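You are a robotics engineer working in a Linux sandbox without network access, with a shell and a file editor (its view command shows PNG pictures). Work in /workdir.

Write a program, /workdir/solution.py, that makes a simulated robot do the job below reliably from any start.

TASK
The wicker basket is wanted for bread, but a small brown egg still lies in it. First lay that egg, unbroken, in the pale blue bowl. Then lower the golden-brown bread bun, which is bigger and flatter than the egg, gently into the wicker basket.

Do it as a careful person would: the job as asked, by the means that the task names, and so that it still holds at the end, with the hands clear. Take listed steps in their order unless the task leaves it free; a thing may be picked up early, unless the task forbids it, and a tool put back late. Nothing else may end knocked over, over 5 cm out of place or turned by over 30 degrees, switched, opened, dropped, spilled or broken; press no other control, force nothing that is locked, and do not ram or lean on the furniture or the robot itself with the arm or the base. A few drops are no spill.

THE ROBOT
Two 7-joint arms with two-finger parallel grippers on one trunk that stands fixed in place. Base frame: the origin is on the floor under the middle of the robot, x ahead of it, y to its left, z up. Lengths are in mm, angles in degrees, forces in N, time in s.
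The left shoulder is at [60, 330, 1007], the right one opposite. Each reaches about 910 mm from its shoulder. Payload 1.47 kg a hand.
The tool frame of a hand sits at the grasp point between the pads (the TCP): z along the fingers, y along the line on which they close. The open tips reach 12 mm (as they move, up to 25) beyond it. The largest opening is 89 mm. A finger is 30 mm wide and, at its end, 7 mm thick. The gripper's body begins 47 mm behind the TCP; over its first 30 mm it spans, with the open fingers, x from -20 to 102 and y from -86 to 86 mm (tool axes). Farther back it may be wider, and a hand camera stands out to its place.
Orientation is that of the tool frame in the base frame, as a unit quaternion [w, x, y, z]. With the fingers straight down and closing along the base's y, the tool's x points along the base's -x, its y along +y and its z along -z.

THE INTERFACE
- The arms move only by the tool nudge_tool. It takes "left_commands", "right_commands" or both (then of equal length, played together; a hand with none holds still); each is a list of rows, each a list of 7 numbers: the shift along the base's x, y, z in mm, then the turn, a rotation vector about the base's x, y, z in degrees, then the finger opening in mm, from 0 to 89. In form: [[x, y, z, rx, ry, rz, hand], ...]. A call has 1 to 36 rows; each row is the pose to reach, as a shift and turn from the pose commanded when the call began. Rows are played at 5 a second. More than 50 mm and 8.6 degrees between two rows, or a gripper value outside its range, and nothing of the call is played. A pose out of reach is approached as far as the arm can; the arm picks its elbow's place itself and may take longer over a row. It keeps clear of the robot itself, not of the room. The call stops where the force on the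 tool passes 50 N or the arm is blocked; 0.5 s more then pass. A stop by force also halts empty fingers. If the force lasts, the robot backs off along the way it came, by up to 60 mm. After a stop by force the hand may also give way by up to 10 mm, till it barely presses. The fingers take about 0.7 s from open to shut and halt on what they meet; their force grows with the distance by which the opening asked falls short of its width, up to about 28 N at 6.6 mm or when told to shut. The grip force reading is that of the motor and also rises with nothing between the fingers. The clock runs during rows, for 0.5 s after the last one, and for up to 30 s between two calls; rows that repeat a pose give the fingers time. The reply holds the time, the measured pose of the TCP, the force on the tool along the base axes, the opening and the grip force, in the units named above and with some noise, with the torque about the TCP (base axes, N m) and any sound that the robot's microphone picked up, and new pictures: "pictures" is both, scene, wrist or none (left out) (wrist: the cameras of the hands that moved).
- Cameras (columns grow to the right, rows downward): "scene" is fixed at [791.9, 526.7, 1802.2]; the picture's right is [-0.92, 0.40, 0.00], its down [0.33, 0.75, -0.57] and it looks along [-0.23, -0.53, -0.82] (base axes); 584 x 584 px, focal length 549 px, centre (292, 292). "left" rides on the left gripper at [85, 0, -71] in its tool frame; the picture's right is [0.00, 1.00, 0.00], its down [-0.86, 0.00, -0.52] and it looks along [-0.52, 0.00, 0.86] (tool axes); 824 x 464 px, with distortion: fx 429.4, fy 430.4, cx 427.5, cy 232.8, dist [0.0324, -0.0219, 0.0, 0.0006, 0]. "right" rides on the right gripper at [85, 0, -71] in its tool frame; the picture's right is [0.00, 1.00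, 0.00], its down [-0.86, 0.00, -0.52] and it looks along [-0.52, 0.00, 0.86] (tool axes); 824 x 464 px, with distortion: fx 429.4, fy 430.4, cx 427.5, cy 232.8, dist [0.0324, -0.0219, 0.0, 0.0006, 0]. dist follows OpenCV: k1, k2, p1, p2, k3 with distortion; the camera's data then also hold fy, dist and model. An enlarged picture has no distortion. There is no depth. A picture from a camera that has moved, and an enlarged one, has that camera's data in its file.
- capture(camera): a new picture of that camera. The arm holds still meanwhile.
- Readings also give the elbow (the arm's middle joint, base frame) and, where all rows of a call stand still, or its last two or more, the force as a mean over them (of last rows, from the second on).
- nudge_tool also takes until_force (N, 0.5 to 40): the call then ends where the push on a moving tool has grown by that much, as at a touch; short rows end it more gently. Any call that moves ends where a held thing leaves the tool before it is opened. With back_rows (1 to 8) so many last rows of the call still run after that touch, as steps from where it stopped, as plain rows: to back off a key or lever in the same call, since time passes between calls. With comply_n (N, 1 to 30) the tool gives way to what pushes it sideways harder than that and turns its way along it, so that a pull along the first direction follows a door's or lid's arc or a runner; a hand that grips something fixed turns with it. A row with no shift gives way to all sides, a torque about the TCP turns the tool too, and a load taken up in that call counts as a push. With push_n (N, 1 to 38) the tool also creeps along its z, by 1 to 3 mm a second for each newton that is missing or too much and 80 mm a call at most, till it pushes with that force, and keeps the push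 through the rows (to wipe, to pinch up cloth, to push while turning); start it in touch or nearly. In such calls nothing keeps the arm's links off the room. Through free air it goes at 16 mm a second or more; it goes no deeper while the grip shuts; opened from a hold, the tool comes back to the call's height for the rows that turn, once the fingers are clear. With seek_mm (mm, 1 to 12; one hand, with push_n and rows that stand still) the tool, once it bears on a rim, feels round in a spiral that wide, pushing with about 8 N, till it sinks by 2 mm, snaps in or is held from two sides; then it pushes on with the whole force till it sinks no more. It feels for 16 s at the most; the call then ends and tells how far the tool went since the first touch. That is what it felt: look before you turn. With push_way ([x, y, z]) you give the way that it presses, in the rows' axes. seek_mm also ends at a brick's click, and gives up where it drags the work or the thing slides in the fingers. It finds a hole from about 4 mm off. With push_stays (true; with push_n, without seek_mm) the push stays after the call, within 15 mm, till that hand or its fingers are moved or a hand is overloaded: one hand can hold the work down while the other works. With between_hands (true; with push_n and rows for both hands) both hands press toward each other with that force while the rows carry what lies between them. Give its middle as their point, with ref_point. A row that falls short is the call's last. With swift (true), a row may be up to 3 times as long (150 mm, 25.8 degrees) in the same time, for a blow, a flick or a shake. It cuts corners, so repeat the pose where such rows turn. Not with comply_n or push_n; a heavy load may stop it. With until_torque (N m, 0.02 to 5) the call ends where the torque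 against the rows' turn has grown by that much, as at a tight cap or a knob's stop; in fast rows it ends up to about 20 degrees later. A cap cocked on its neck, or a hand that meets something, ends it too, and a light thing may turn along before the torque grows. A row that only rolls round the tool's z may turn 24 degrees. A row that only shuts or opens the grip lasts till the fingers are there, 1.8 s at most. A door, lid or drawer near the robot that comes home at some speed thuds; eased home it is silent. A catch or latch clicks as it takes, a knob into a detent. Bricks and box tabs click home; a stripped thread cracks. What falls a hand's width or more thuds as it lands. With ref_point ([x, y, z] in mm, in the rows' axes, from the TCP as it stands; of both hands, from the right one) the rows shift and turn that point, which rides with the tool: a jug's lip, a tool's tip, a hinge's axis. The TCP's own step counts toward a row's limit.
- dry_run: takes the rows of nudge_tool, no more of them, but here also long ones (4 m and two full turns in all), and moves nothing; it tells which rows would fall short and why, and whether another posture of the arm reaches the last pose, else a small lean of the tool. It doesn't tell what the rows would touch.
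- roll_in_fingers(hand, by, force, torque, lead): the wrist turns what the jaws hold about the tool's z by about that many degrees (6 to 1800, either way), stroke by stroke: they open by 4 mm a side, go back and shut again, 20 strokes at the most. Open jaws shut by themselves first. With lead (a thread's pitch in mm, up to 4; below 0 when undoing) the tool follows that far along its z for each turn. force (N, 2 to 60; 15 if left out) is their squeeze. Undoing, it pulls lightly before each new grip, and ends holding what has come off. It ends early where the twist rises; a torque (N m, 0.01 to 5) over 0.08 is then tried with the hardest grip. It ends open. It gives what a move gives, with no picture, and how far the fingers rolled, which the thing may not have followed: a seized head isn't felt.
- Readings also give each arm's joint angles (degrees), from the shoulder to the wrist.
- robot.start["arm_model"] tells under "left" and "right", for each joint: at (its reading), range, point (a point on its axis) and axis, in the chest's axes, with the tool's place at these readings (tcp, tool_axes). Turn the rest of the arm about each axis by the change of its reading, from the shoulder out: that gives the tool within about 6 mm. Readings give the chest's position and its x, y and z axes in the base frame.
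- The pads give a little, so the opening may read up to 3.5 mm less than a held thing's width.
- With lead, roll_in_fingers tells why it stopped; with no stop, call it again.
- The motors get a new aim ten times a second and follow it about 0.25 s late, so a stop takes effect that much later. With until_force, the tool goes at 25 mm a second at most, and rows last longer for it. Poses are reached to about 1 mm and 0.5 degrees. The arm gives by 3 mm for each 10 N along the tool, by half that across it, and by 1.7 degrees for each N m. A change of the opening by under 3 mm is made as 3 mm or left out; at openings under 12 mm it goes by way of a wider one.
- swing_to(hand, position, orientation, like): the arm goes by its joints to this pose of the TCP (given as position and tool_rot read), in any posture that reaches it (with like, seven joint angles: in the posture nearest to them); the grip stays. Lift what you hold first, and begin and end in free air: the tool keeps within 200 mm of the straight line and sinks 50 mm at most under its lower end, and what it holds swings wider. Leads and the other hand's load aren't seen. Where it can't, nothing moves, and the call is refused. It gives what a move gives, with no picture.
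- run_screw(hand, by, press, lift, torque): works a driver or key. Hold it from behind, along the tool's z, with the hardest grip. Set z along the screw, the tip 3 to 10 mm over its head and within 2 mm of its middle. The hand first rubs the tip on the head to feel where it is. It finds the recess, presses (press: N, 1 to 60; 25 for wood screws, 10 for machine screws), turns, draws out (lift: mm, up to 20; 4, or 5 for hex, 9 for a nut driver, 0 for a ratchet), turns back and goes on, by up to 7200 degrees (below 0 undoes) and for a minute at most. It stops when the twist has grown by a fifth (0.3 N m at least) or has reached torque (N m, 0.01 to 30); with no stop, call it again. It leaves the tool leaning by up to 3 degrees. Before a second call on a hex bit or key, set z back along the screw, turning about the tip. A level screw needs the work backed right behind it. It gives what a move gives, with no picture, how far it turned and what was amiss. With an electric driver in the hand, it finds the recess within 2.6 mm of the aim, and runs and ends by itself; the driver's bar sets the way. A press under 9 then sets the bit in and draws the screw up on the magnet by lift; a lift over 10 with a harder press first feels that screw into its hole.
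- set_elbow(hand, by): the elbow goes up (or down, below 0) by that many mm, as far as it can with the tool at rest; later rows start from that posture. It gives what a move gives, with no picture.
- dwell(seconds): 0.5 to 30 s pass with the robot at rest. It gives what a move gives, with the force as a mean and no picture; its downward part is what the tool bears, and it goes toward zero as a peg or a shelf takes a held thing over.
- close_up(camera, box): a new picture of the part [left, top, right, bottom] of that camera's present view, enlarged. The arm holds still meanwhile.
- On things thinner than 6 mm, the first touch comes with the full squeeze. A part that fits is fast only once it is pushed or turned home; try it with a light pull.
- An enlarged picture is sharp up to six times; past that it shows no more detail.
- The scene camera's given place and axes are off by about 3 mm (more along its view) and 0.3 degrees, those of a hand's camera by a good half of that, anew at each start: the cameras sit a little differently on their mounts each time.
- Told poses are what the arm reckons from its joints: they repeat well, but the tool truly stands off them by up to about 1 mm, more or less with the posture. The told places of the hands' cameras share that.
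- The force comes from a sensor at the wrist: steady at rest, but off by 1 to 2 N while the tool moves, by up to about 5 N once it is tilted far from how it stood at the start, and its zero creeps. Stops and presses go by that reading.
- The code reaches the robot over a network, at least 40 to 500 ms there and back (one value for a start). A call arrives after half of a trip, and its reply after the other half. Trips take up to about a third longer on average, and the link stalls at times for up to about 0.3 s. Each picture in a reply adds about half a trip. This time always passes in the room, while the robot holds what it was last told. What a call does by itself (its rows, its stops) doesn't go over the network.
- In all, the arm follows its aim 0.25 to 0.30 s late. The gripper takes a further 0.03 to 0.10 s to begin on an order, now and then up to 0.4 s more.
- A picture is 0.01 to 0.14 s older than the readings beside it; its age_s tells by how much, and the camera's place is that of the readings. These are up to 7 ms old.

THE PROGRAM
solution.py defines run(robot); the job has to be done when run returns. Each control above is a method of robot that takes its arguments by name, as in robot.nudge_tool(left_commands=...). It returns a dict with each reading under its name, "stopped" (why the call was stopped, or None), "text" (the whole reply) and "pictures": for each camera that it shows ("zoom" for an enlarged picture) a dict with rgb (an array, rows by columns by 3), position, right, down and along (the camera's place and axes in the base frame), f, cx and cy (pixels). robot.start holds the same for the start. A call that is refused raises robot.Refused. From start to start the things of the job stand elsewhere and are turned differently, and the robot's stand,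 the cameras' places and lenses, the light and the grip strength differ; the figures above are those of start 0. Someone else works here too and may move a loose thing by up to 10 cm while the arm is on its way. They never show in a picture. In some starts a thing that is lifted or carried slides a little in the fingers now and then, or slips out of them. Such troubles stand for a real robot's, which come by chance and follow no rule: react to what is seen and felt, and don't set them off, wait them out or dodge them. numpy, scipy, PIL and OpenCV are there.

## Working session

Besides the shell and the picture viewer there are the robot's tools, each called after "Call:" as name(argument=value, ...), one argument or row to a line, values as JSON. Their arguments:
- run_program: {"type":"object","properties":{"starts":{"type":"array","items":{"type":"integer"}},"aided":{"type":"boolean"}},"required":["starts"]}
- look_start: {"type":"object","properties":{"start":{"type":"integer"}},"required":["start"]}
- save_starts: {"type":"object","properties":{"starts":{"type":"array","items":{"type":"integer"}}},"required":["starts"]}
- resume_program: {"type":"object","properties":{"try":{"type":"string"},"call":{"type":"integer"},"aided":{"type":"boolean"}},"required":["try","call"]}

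Start 0 reads:
clock: 0.0
left_position: [377.1, 106.7, 1239.8]
left_tool_rot: [0.0, -0.001, 1.0, -0.001]
left_wrist_force: [0.0, 0.0, 0.0]
left_wrist_torque: [0.0, 0.0, 0.0]
left_grip_width: 88.8
left_finger_force: 0.1
left_joint angles: [39.9, -8.0, -4.1, 79.5, -0.5, 108.4, -144.2]
left_elbow: [71.0, 325.9, 1304.0]
right_position: [344.0, -186.3, 1230.3]
right_tool_rot: [-0.001, 0.0, 1.0, 0.001]
right_wrist_force: [0.0, 0.0, 0.0]
right_wrist_torque: [0.0, 0.0, 0.0]
right_grip_width: 88.8
right_finger_force: 0.0
right_joint angles: [65.5, -25.2, -24.6, 93.6, -10.7, 109.2, -140.5]
right_elbow: [46.0, -413.0, 1291.8]
chest position: [-0.1, 0.1, 1007.0]
chest axes: [[1.0, -0.0004, 0.0], [0.0004, 1.0, 0.0], [0.0, 0.0, 1.0]]
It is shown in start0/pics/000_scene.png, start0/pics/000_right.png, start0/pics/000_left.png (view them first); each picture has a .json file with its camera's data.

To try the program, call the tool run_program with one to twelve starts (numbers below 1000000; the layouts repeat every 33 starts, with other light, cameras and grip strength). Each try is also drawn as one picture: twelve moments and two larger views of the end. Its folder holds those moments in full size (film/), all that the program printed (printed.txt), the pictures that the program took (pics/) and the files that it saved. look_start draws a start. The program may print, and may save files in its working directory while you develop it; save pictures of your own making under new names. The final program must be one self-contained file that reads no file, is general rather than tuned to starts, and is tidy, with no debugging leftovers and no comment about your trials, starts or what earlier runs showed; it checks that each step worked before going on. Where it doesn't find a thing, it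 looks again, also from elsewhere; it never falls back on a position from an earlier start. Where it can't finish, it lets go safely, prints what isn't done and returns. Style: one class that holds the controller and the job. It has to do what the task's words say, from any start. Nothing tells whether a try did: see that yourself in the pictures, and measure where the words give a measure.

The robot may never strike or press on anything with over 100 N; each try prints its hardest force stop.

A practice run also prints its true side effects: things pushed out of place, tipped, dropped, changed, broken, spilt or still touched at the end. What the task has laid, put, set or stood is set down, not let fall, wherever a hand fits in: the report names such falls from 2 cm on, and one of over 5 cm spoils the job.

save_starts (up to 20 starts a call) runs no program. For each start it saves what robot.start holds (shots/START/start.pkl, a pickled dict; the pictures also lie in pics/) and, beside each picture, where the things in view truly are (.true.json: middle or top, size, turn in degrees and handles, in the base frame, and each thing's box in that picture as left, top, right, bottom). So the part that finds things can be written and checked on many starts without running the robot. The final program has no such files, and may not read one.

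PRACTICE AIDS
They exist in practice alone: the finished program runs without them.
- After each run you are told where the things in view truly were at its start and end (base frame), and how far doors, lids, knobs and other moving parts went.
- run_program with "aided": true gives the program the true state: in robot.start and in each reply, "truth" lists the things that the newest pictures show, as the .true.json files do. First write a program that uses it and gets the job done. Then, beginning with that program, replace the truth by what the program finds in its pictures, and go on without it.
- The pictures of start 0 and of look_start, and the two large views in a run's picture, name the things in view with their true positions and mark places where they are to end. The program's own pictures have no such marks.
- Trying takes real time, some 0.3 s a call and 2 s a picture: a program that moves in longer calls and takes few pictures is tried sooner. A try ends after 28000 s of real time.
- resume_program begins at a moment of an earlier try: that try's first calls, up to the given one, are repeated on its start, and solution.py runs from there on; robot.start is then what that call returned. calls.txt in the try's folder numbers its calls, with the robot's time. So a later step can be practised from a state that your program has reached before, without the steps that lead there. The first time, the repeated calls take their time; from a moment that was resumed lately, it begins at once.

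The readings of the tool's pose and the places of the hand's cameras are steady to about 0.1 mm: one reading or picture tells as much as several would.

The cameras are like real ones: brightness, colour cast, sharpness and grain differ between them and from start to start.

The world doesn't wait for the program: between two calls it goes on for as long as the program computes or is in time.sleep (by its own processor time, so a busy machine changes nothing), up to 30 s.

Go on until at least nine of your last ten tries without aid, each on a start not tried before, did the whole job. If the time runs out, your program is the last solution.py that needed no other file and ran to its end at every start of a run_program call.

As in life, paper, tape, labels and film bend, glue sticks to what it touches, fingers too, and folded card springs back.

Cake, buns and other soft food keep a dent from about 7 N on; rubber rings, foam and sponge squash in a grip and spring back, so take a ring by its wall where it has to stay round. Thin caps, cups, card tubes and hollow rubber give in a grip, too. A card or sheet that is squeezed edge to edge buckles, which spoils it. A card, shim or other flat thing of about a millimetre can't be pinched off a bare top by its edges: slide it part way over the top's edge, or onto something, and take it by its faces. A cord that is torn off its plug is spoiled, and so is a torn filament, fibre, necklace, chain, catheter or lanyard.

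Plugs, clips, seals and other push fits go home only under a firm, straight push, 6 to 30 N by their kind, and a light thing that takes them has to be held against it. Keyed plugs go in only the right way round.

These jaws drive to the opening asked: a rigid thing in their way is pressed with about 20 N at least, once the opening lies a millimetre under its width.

```bash
cd /workdir; ls -laR . | head -50; cat start0/pics/*.json; nproc; python3 -c "import cv2, scipy, numpy; print(cv2.__version__, scipy.__version__, numpy.__version__)"
```

```text
.:
total 16
drwxr-xr-x  4 agent agent 4096 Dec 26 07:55 .
drwxr-xr-x 22 root  root  4096 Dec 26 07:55 ..
drwxr-xr-x  2 agent agent 4096 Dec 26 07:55 pics
drwxr-xr-x  3 agent agent 4096 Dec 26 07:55 start0

./pics:
total 8
drwxr-xr-x 2 agent agent 4096 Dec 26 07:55 .
drwxr-xr-x 4 agent agent 4096 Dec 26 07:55 ..

./start0:
total 12
drwxr-xr-x 3 agent agent 4096 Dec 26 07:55 .
drwxr-xr-x 4 agent agent 4096 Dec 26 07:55 ..
drwxr-xr-x 2 agent agent 4096 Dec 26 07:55 pics

./start0/pics:
total 1604
drwxr-xr-x 2 agent agent   4096 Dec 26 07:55 .
drwxr-xr-x 3 agent agent   4096 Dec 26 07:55 ..
-rw-r--r-- 1 agent agent    268 Jan  1  1970 000_left.json
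-rw-r--r-- 1 agent agent 497042 Jan  1  1970 000_left.png
-rw-r--r-- 1 agent agent    268 Jan  1  1970 000_right.json
-rw-r--r-- 1 agent agent 512790 Jan  1  1970 000_right.png
-rw-r--r-- 1 agent agent    194 Jan  1  1970 000_scene.json
-rw-r--r-- 1 agent agent 605599 Jan  1  1970 000_scene.png
{"position": [292.6, 107.1, 1310.6], "right": [-0.0015, 1.0, -0.0016], "down": [0.8549, 0.002, 0.5188], "along": [0.5188, -0.0006, -0.8549], "f": 429.4, "cx": 427.5, "cy": 232.8, "fy": 430.4, "dist": [0.0324, -0.0219, 0.0, 0.0006, 0], "model": "radial", "age_s": 0.04}{"position": [258.9, -185.6, 1301.5], "right": [0.0009, 1.0, 0.001], "down": [0.8557, -0.0013, 0.5175], "along": [0.5175, 0.0003, -0.8557], "f": 429.4, "cx": 427.5, "cy": 232.8, "fy": 430.4, "dist": [0.0324, -0.0219, 0.0, 0.0006, 0], "model": "radial", "age_s": 0.027}{"position": [791.9, 526.7, 1802.2], "right": [-0.9179, 0.3967, 0.0], "down": [0.3253, 0.7527, -0.5724], "along": [-0.2271, -0.5254, -0.82], "f": 549.4, "cx": 292.0, "cy": 292.0, "age_s": 0.046}2
4.12.0 1.16.1 2.3.5
```

View /workdir/start0/pics/000_scene.png

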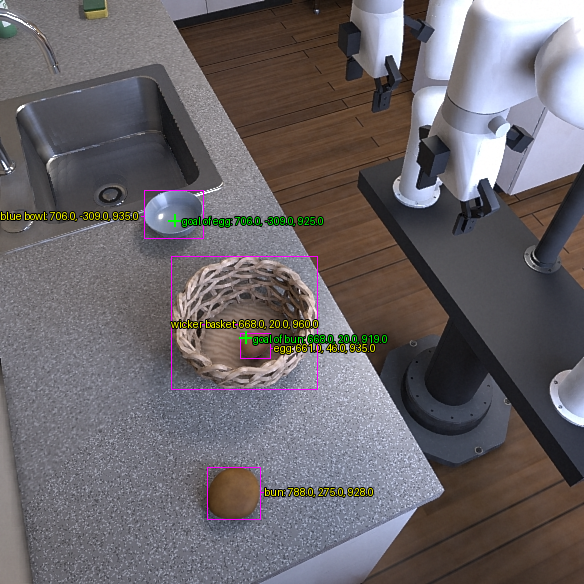

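View /workdir/start0/pics/000_right.png

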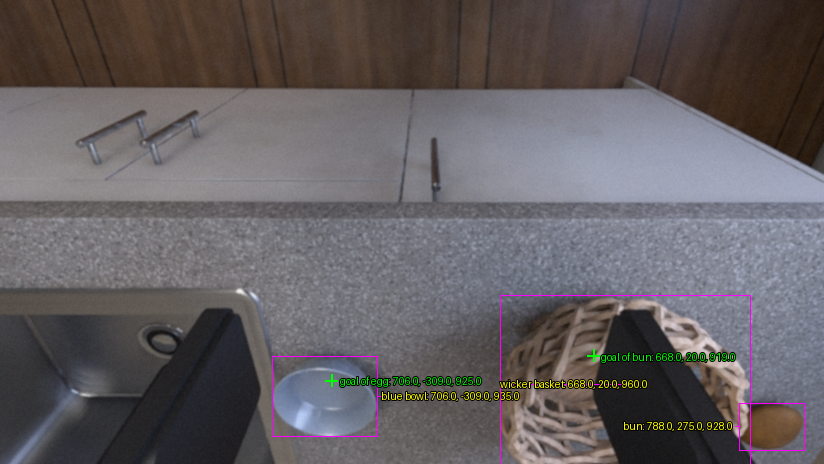

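View /workdir/start0/pics/000_left.png

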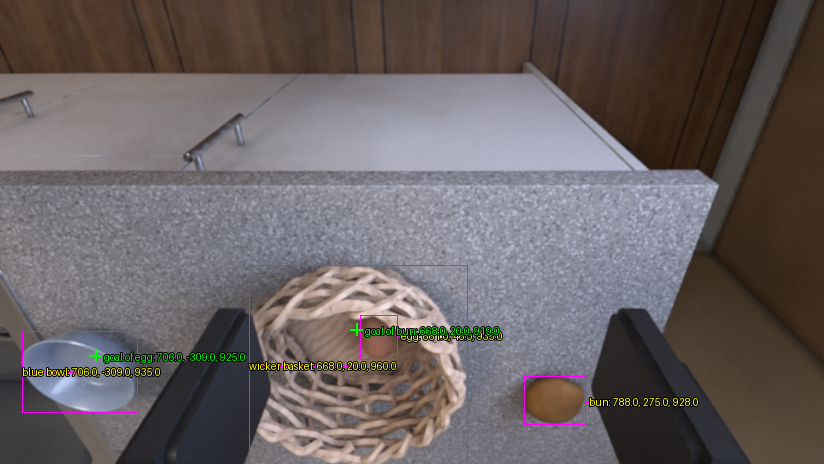

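Call:
save_starts(
  starts=[0,1,2,3,4,5,6,7,8,9,10,11,12,13,14,15,16,17,18,19],
)

```text
shots/0: start.pkl, pics/000_scene.true.json, pics/000_right.true.json, pics/000_left.true.json
shots/1: start.pkl, pics/000_scene.true.json, pics/000_right.true.json, pics/000_left.true.json
shots/2: start.pkl, pics/000_scene.true.json, pics/000_right.true.json, pics/000_left.true.json
shots/3: start.pkl, pics/000_scene.true.json, pics/000_right.true.json, pics/000_left.true.json
shots/4: start.pkl, pics/000_scene.true.json, pics/000_right.true.json, pics/000_left.true.json
shots/5: start.pkl, pics/000_scene.true.json, pics/000_right.true.json, pics/000_left.true.json
shots/6: start.pkl, pics/000_scene.true.json, pics/000_right.true.json, pics/000_left.true.json
shots/7: start.pkl, pics/000_scene.true.json, pics/000_right.true.json, pics/000_left.true.json
shots/8: start.pkl, pics/000_scene.true.json, pics/000_right.true.json, pics/000_left.true.json
shots/9: start.pkl, pics/000_scene.true.json, pics/000_right.true.json, pics/000_left.true.json
shots/10: start.pkl, pics/000_scene.true.json, pics/000_right.true.json, pics/000_left.true.json
shots/11: start.pkl, pics/000_scene.true.json, pics/000_right.true.json, pics/000_left.true.json
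shots/12: start.pkl, pics/000_scene.true.json, pics/000_right.true.json, pics/000_left.true.json
shots/13: start.pkl, pics/000_scene.true.json, pics/000_right.true.json, pics/000_left.true.json
shots/14: start.pkl, pics/000_scene.true.json, pics/000_right.true.json, pics/000_left.true.json
shots/15: start.pkl, pics/000_scene.true.json, pics/000_right.true.json, pics/000_left.true.json
shots/16: start.pkl, pics/000_scene.true.json, pics/000_right.true.json, pics/000_left.true.json
shots/17: start.pkl, pics/000_scene.true.json, pics/000_right.true.json, pics/000_left.true.json
shots/18: start.pkl, pics/000_scene.true.json, pics/000_right.true.json, pics/000_left.true.json
shots/19: start.pkl, pics/000_scene.true.json, pics/000_right.true.json, pics/000_left.true.json
```

```bash
cd /workdir; ls -R shots/0; cat shots/0/pics/*.true.json; python3 -c "
import pickle
s=pickle.load(open('shots/0/start.pkl','rb'))
for k,v in s.items():
    if k=='pictures':
        for c,p in v.items(): print(c,{a:(b.shape if a=='rgb' else b) for a,b in p.items()})
    else: print(k,repr(v))
"
```

```text
shots/0:
pics
start.pkl

shots/0/pics:
000_left.json
000_left.png
000_left.true.json
000_right.json
000_right.png
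000_right.true.json
000_scene.json
000_scene.png
000_scene.true.json
{"time_s": 0.0, "things": [{"name": "egg", "centre": [661.0, 46.0, 935.0], "size": [43.0, 43.0, 57.0], "yaw": -86.0, "tilt": 98, "foot_top_z": [904.0, 967.0], "box": [360, 315, 397, 359]}, {"name": "blue bowl", "centre": [706.0, -309.0, 935.0], "size": [124.0, 118.0, 49.0], "yaw": 153.0, "tilt": 0, "foot_top_z": [910.0, 959.0], "box": [22, 331, 137, 412]}, {"name": "bun", "centre": [788.0, 275.0, 928.0], "corners": [[800.0, 239.0, 929.0], [827.0, 289.0, 928.0], [774.0, 313.0, 927.0], [748.0, 263.0, 927.0]], "top_z": 948.0, "box": [524, 376, 585, 424]}, {"name": "wicker basket", "centre": [668.0, 20.0, 960.0], "size": [244.0, 244.0, 101.0], "yaw": 180.0, "tilt": 0, "foot_top_z": [910.0, 1011.0], "box": [249, 265, 467, 467]}]}{"time_s": 0.0, "things": [{"name": "egg", "centre": [661.0, 46.0, 935.0], "size": [43.0, 43.0, 57.0], "yaw": -86.0, "tilt": 98, "foot_top_z": [904.0, 967.0]}, {"name": "blue bowl", "centre": [706.0, -309.0, 935.0], "size": [124.0, 118.0, 49.0], "yaw": 153.0, "tilt": 0, "foot_top_z": [910.0, 959.0], "box": [272, 356, 377, 436]}, {"name": "bun", "centre": [788.0, 275.0, 928.0], "corners": [[800.0, 239.0, 929.0], [827.0, 289.0, 928.0], [774.0, 313.0, 927.0], [748.0, 263.0, 927.0]], "top_z": 948.0, "box": [739, 403, 804, 450]}, {"name": "wicker basket", "centre": [668.0, 20.0, 960.0], "size": [244.0, 244.0, 101.0], "yaw": 180.0, "tilt": 0, "foot_top_z": [910.0, 1011.0], "box": [500, 295, 750, 476]}]}{"time_s": 0.0, "things": [{"name": "egg", "centre": [661.0, 46.0, 935.0], "size": [43.0, 43.0, 57.0], "yaw": -86.0, "tilt": 98, "foot_top_z": [904.0, 967.0], "box": [240, 333, 270, 358]}, {"name": "blue bowl", "centre": [706.0, -309.0, 935.0], "size": [124.0, 118.0, 49.0], "yaw": 153.0, "tilt":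 0, "foot_top_z": [910.0, 959.0], "box": [144, 190, 203, 238]}, {"name": "bun", "centre": [788.0, 275.0, 928.0], "corners": [[800.0, 239.0, 929.0], [827.0, 289.0, 928.0], [774.0, 313.0, 927.0], [748.0, 263.0, 927.0]], "top_z": 948.0, "box": [207, 467, 260, 519]}, {"name": "wicker basket", "centre": [668.0, 20.0, 960.0], "size": [244.0, 244.0, 101.0], "yaw": 180.0, "tilt": 0, "foot_top_z": [910.0, 1011.0], "box": [171, 256, 317, 389]}]}stopped None
text 'clock: 0.0\nleft_position: [377.1, 106.7, 1239.8]\nleft_tool_rot: [0.0, -0.001, 1.0, -0.001]\nleft_wrist_force: [0.0, 0.0, 0.0]\nleft_wrist_torque: [0.0, 0.0, 0.0]\nleft_grip_width: 88.8\nleft_finger_force: 0.1\nleft_joint angles: [39.9, -8.0, -4.1, 79.5, -0.5, 108.4, -144.2]\nleft_elbow: [71.0, 325.9, 1304.0]\nright_position: [344.0, -186.3, 1230.3]\nright_tool_rot: [-0.001, 0.0, 1.0, 0.001]\nright_wrist_force: [0.0, 0.0, 0.0]\nright_wrist_torque: [0.0, 0.0, 0.0]\nright_grip_width: 88.8\nright_finger_force: 0.0\nright_joint angles: [65.5, -25.2, -24.6, 93.6, -10.7, 109.2, -140.5]\nright_elbow: [46.0, -413.0, 1291.8]\nchest position: [-0.1, 0.1, 1007.0]\nchest axes: [[1.0, -0.0004, 0.0], [0.0004, 1.0, 0.0], [0.0, 0.0, 1.0]]'
clock 0.0
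left_position [377.1, 106.7, 1239.8]
left_tool_rot [0.0, -0.001, 1.0, -0.001]
left_wrist_force [0.0, 0.0, 0.0]
left_wrist_torque [0.0, 0.0, 0.0]
left_grip_width 88.8
left_finger_force 0.1
left_joint angles [39.9, -8.0, -4.1, 79.5, -0.5, 108.4, -144.2]
left_elbow [71.0, 325.9, 1304.0]
right_position [344.0, -186.3, 1230.3]
right_tool_rot [-0.001, 0.0, 1.0, 0.001]
right_wrist_force [0.0, 0.0, 0.0]
right_wrist_torque [0.0, 0.0, 0.0]
right_grip_width 88.8
right_finger_force 0.0
right_joint angles [65.5, -25.2, -24.6, 93.6, -10.7, 109.2, -140.5]
right_elbow [46.0, -413.0, 1291.8]
chest position [-0.1, 0.1, 1007.0]
chest axes [[1.0, -0.0004, 0.0], [0.0004, 1.0, 0.0], [0.0, 0.0, 1.0]]
scene {'position': array([ 791.9,  526.7, 1802.2]), 'right': array([-0.9179,  0.3967,  0.    ]), 'down': array([ 0.3253,  0.7527, -0.5724]), 'along': array([-0.2271, -0.5254, -0.82  ]), 'f': 549.4, 'cx': 292.0, 'cy': 292.0, 'age_s': 0.046, 'rgb': (584, 584, 3)}
right {'position': array([ 258.9, -185.6, 1301.5]), 'right': array([9.e-04, 1.e+00, 1.e-03]), 'down': array([ 0.8557, -0.0013,  0.5175]), 'along': array([ 5.175e-01,  3.000e-04, -8.557e-01]), 'f': 429.4, 'cx': 427.5, 'cy': 232.8, 'fy': 430.4, 'dist': array([ 0.0324, -0.0219,  0.    ,  0.0006,  0.    ]), 'model': 'radial', 'age_s': 0.027, 'rgb': (464, 824, 3)}
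left {'position': array([ 292.6,  107.1, 1310.6]), 'right': array([-0.0015,  1.    , -0.0016]), 'down': array([0.8549, 0.002 , 0.5188]), 'along': array([ 5.188e-01, -6.000e-04, -8.549e-01]), 'f': 429.4, 'cx': 427.5, 'cy': 232.8, 'fy': 430.4, 'dist': array([ 0.0324, -0.0219,  0.    ,  0.0006,  0.    ]), 'model': 'radial', 'age_s': 0.04, 'rgb': (464, 824, 3)}
arm_model {'left': {'at': [39.89, -8.03, -4.1, 79.52, -0.54, 108.43, -144.22], 'range': [[-175.0, 175.0], [-116.0, 118.0], [-175.0, 175.0], [-3.0, 181.0], [-175.0, 175.0], [-95.0, 178.0], [-175.0, 175.0]], 'point': [[60.0, 330.0, 0.0], [60.0, 330.0, 0.0], [28.6, 356.3, 290.1], [70.8, 325.9, 297.4], [315.3, 151.6, 479.6], [315.3, 151.6, 479.6], [377.1, 107.2, 382.6]], 'axis': [[0.0, 0.0, -1.0], [0.6413, 0.7673, 0.0], [0.1072, -0.0896, -0.9902], [0.5853, 0.8108, -0.01], [-0.7708, 0.5525, -0.3171], [0.5829, 0.8126, -0.001], [-0.0003, 0.0015, 1.0]], 'slides': [False, False, False, False, False, False, False], 'tcp': [377.1, 107.0, 232.8], 'tool_axes': [[-1.0, -0.0023, -0.0003], [-0.0023, 1.0, -0.0015], [0.0003, -0.0015, -1.0]]}, 'right': {'at': [65.52, -25.18, -24.58, 93.62, -10.71, 109.21, -140.51], 'range': [[-175.0, 175.0], [-116.0, 118.0], [-175.0, 175.0], [-3.0, 181.0], [-175.0, 175.0], [-95.0, 178.0], [-175.0, 175.0]], 'point': [[60.0, -330.0, 0.0], [60.0, -330.0, 0.0], [8.3, -443.5, 265.1], [46.1, -413.2, 285.5], [285.8, -234.9, 470.0], [285.8, -234.9, 470.0], [344.4, -186.5, 373.0]], 'axis': [[0.0, 0.0, 1.0], [-0.9101, 0.4144, 0.0], [-0.1763, -0.3873, 0.9049], [-0.6716, 0.7195, 0.177], [0.7293, 0.5999, 0.329], [-0.6356, 0.772, 0.0015], [-0.001, 0.0011, -1.0]], 'slides': [False, False, False, False, False, False, False], 'tcp': [344.2, -186.3, 223.2], 'tool_axes': [[-1.0, 0.0004, 0.001], [0.0004, 1.0, 0.0011], [-0.001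, 0.0011, -1.0]]}}
```

Call:
save_starts(
  starts=[20,21,22,23,24,25,26,27,28,29,30,31,32,33,34,35,36,37,38,39],
)

```text
shots/20: start.pkl, pics/000_scene.true.json, pics/000_right.true.json, pics/000_left.true.json
shots/21: start.pkl, pics/000_scene.true.json, pics/000_right.true.json, pics/000_left.true.json
shots/22: start.pkl, pics/000_scene.true.json, pics/000_right.true.json, pics/000_left.true.json
shots/23: start.pkl, pics/000_scene.true.json, pics/000_right.true.json, pics/000_left.true.json
shots/24: start.pkl, pics/000_scene.true.json, pics/000_right.true.json, pics/000_left.true.json
shots/25: start.pkl, pics/000_scene.true.json, pics/000_right.true.json, pics/000_left.true.json
shots/26: start.pkl, pics/000_scene.true.json, pics/000_right.true.json, pics/000_left.true.json
shots/27: start.pkl, pics/000_scene.true.json, pics/000_right.true.json, pics/000_left.true.json
shots/28: start.pkl, pics/000_scene.true.json, pics/000_right.true.json, pics/000_left.true.json
shots/29: start.pkl, pics/000_scene.true.json, pics/000_right.true.json, pics/000_left.true.json
shots/30: start.pkl, pics/000_scene.true.json, pics/000_right.true.json, pics/000_left.true.json
shots/31: start.pkl, pics/000_scene.true.json, pics/000_right.true.json, pics/000_left.true.json
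shots/32: start.pkl, pics/000_scene.true.json, pics/000_right.true.json, pics/000_left.true.json
shots/33: start.pkl, pics/000_scene.true.json, pics/000_right.true.json, pics/000_left.true.json
shots/34: start.pkl, pics/000_scene.true.json, pics/000_right.true.json, pics/000_left.true.json
shots/35: start.pkl, pics/000_scene.true.json, pics/000_right.true.json, pics/000_left.true.json
shots/36: start.pkl, pics/000_scene.true.json, pics/000_right.true.json, pics/000_left.true.json
shots/37: start.pkl, pics/000_scene.true.json, pics/000_right.true.json, pics/000_left.true.json
shots/38: start.pkl, pics/000_scene.true.json, pics/000_right.true.json, pics/000_left.true.json
shots/39: start.pkl, pics/000_scene.true.json, pics/000_right.true.json, pics/000_left.true.json
```

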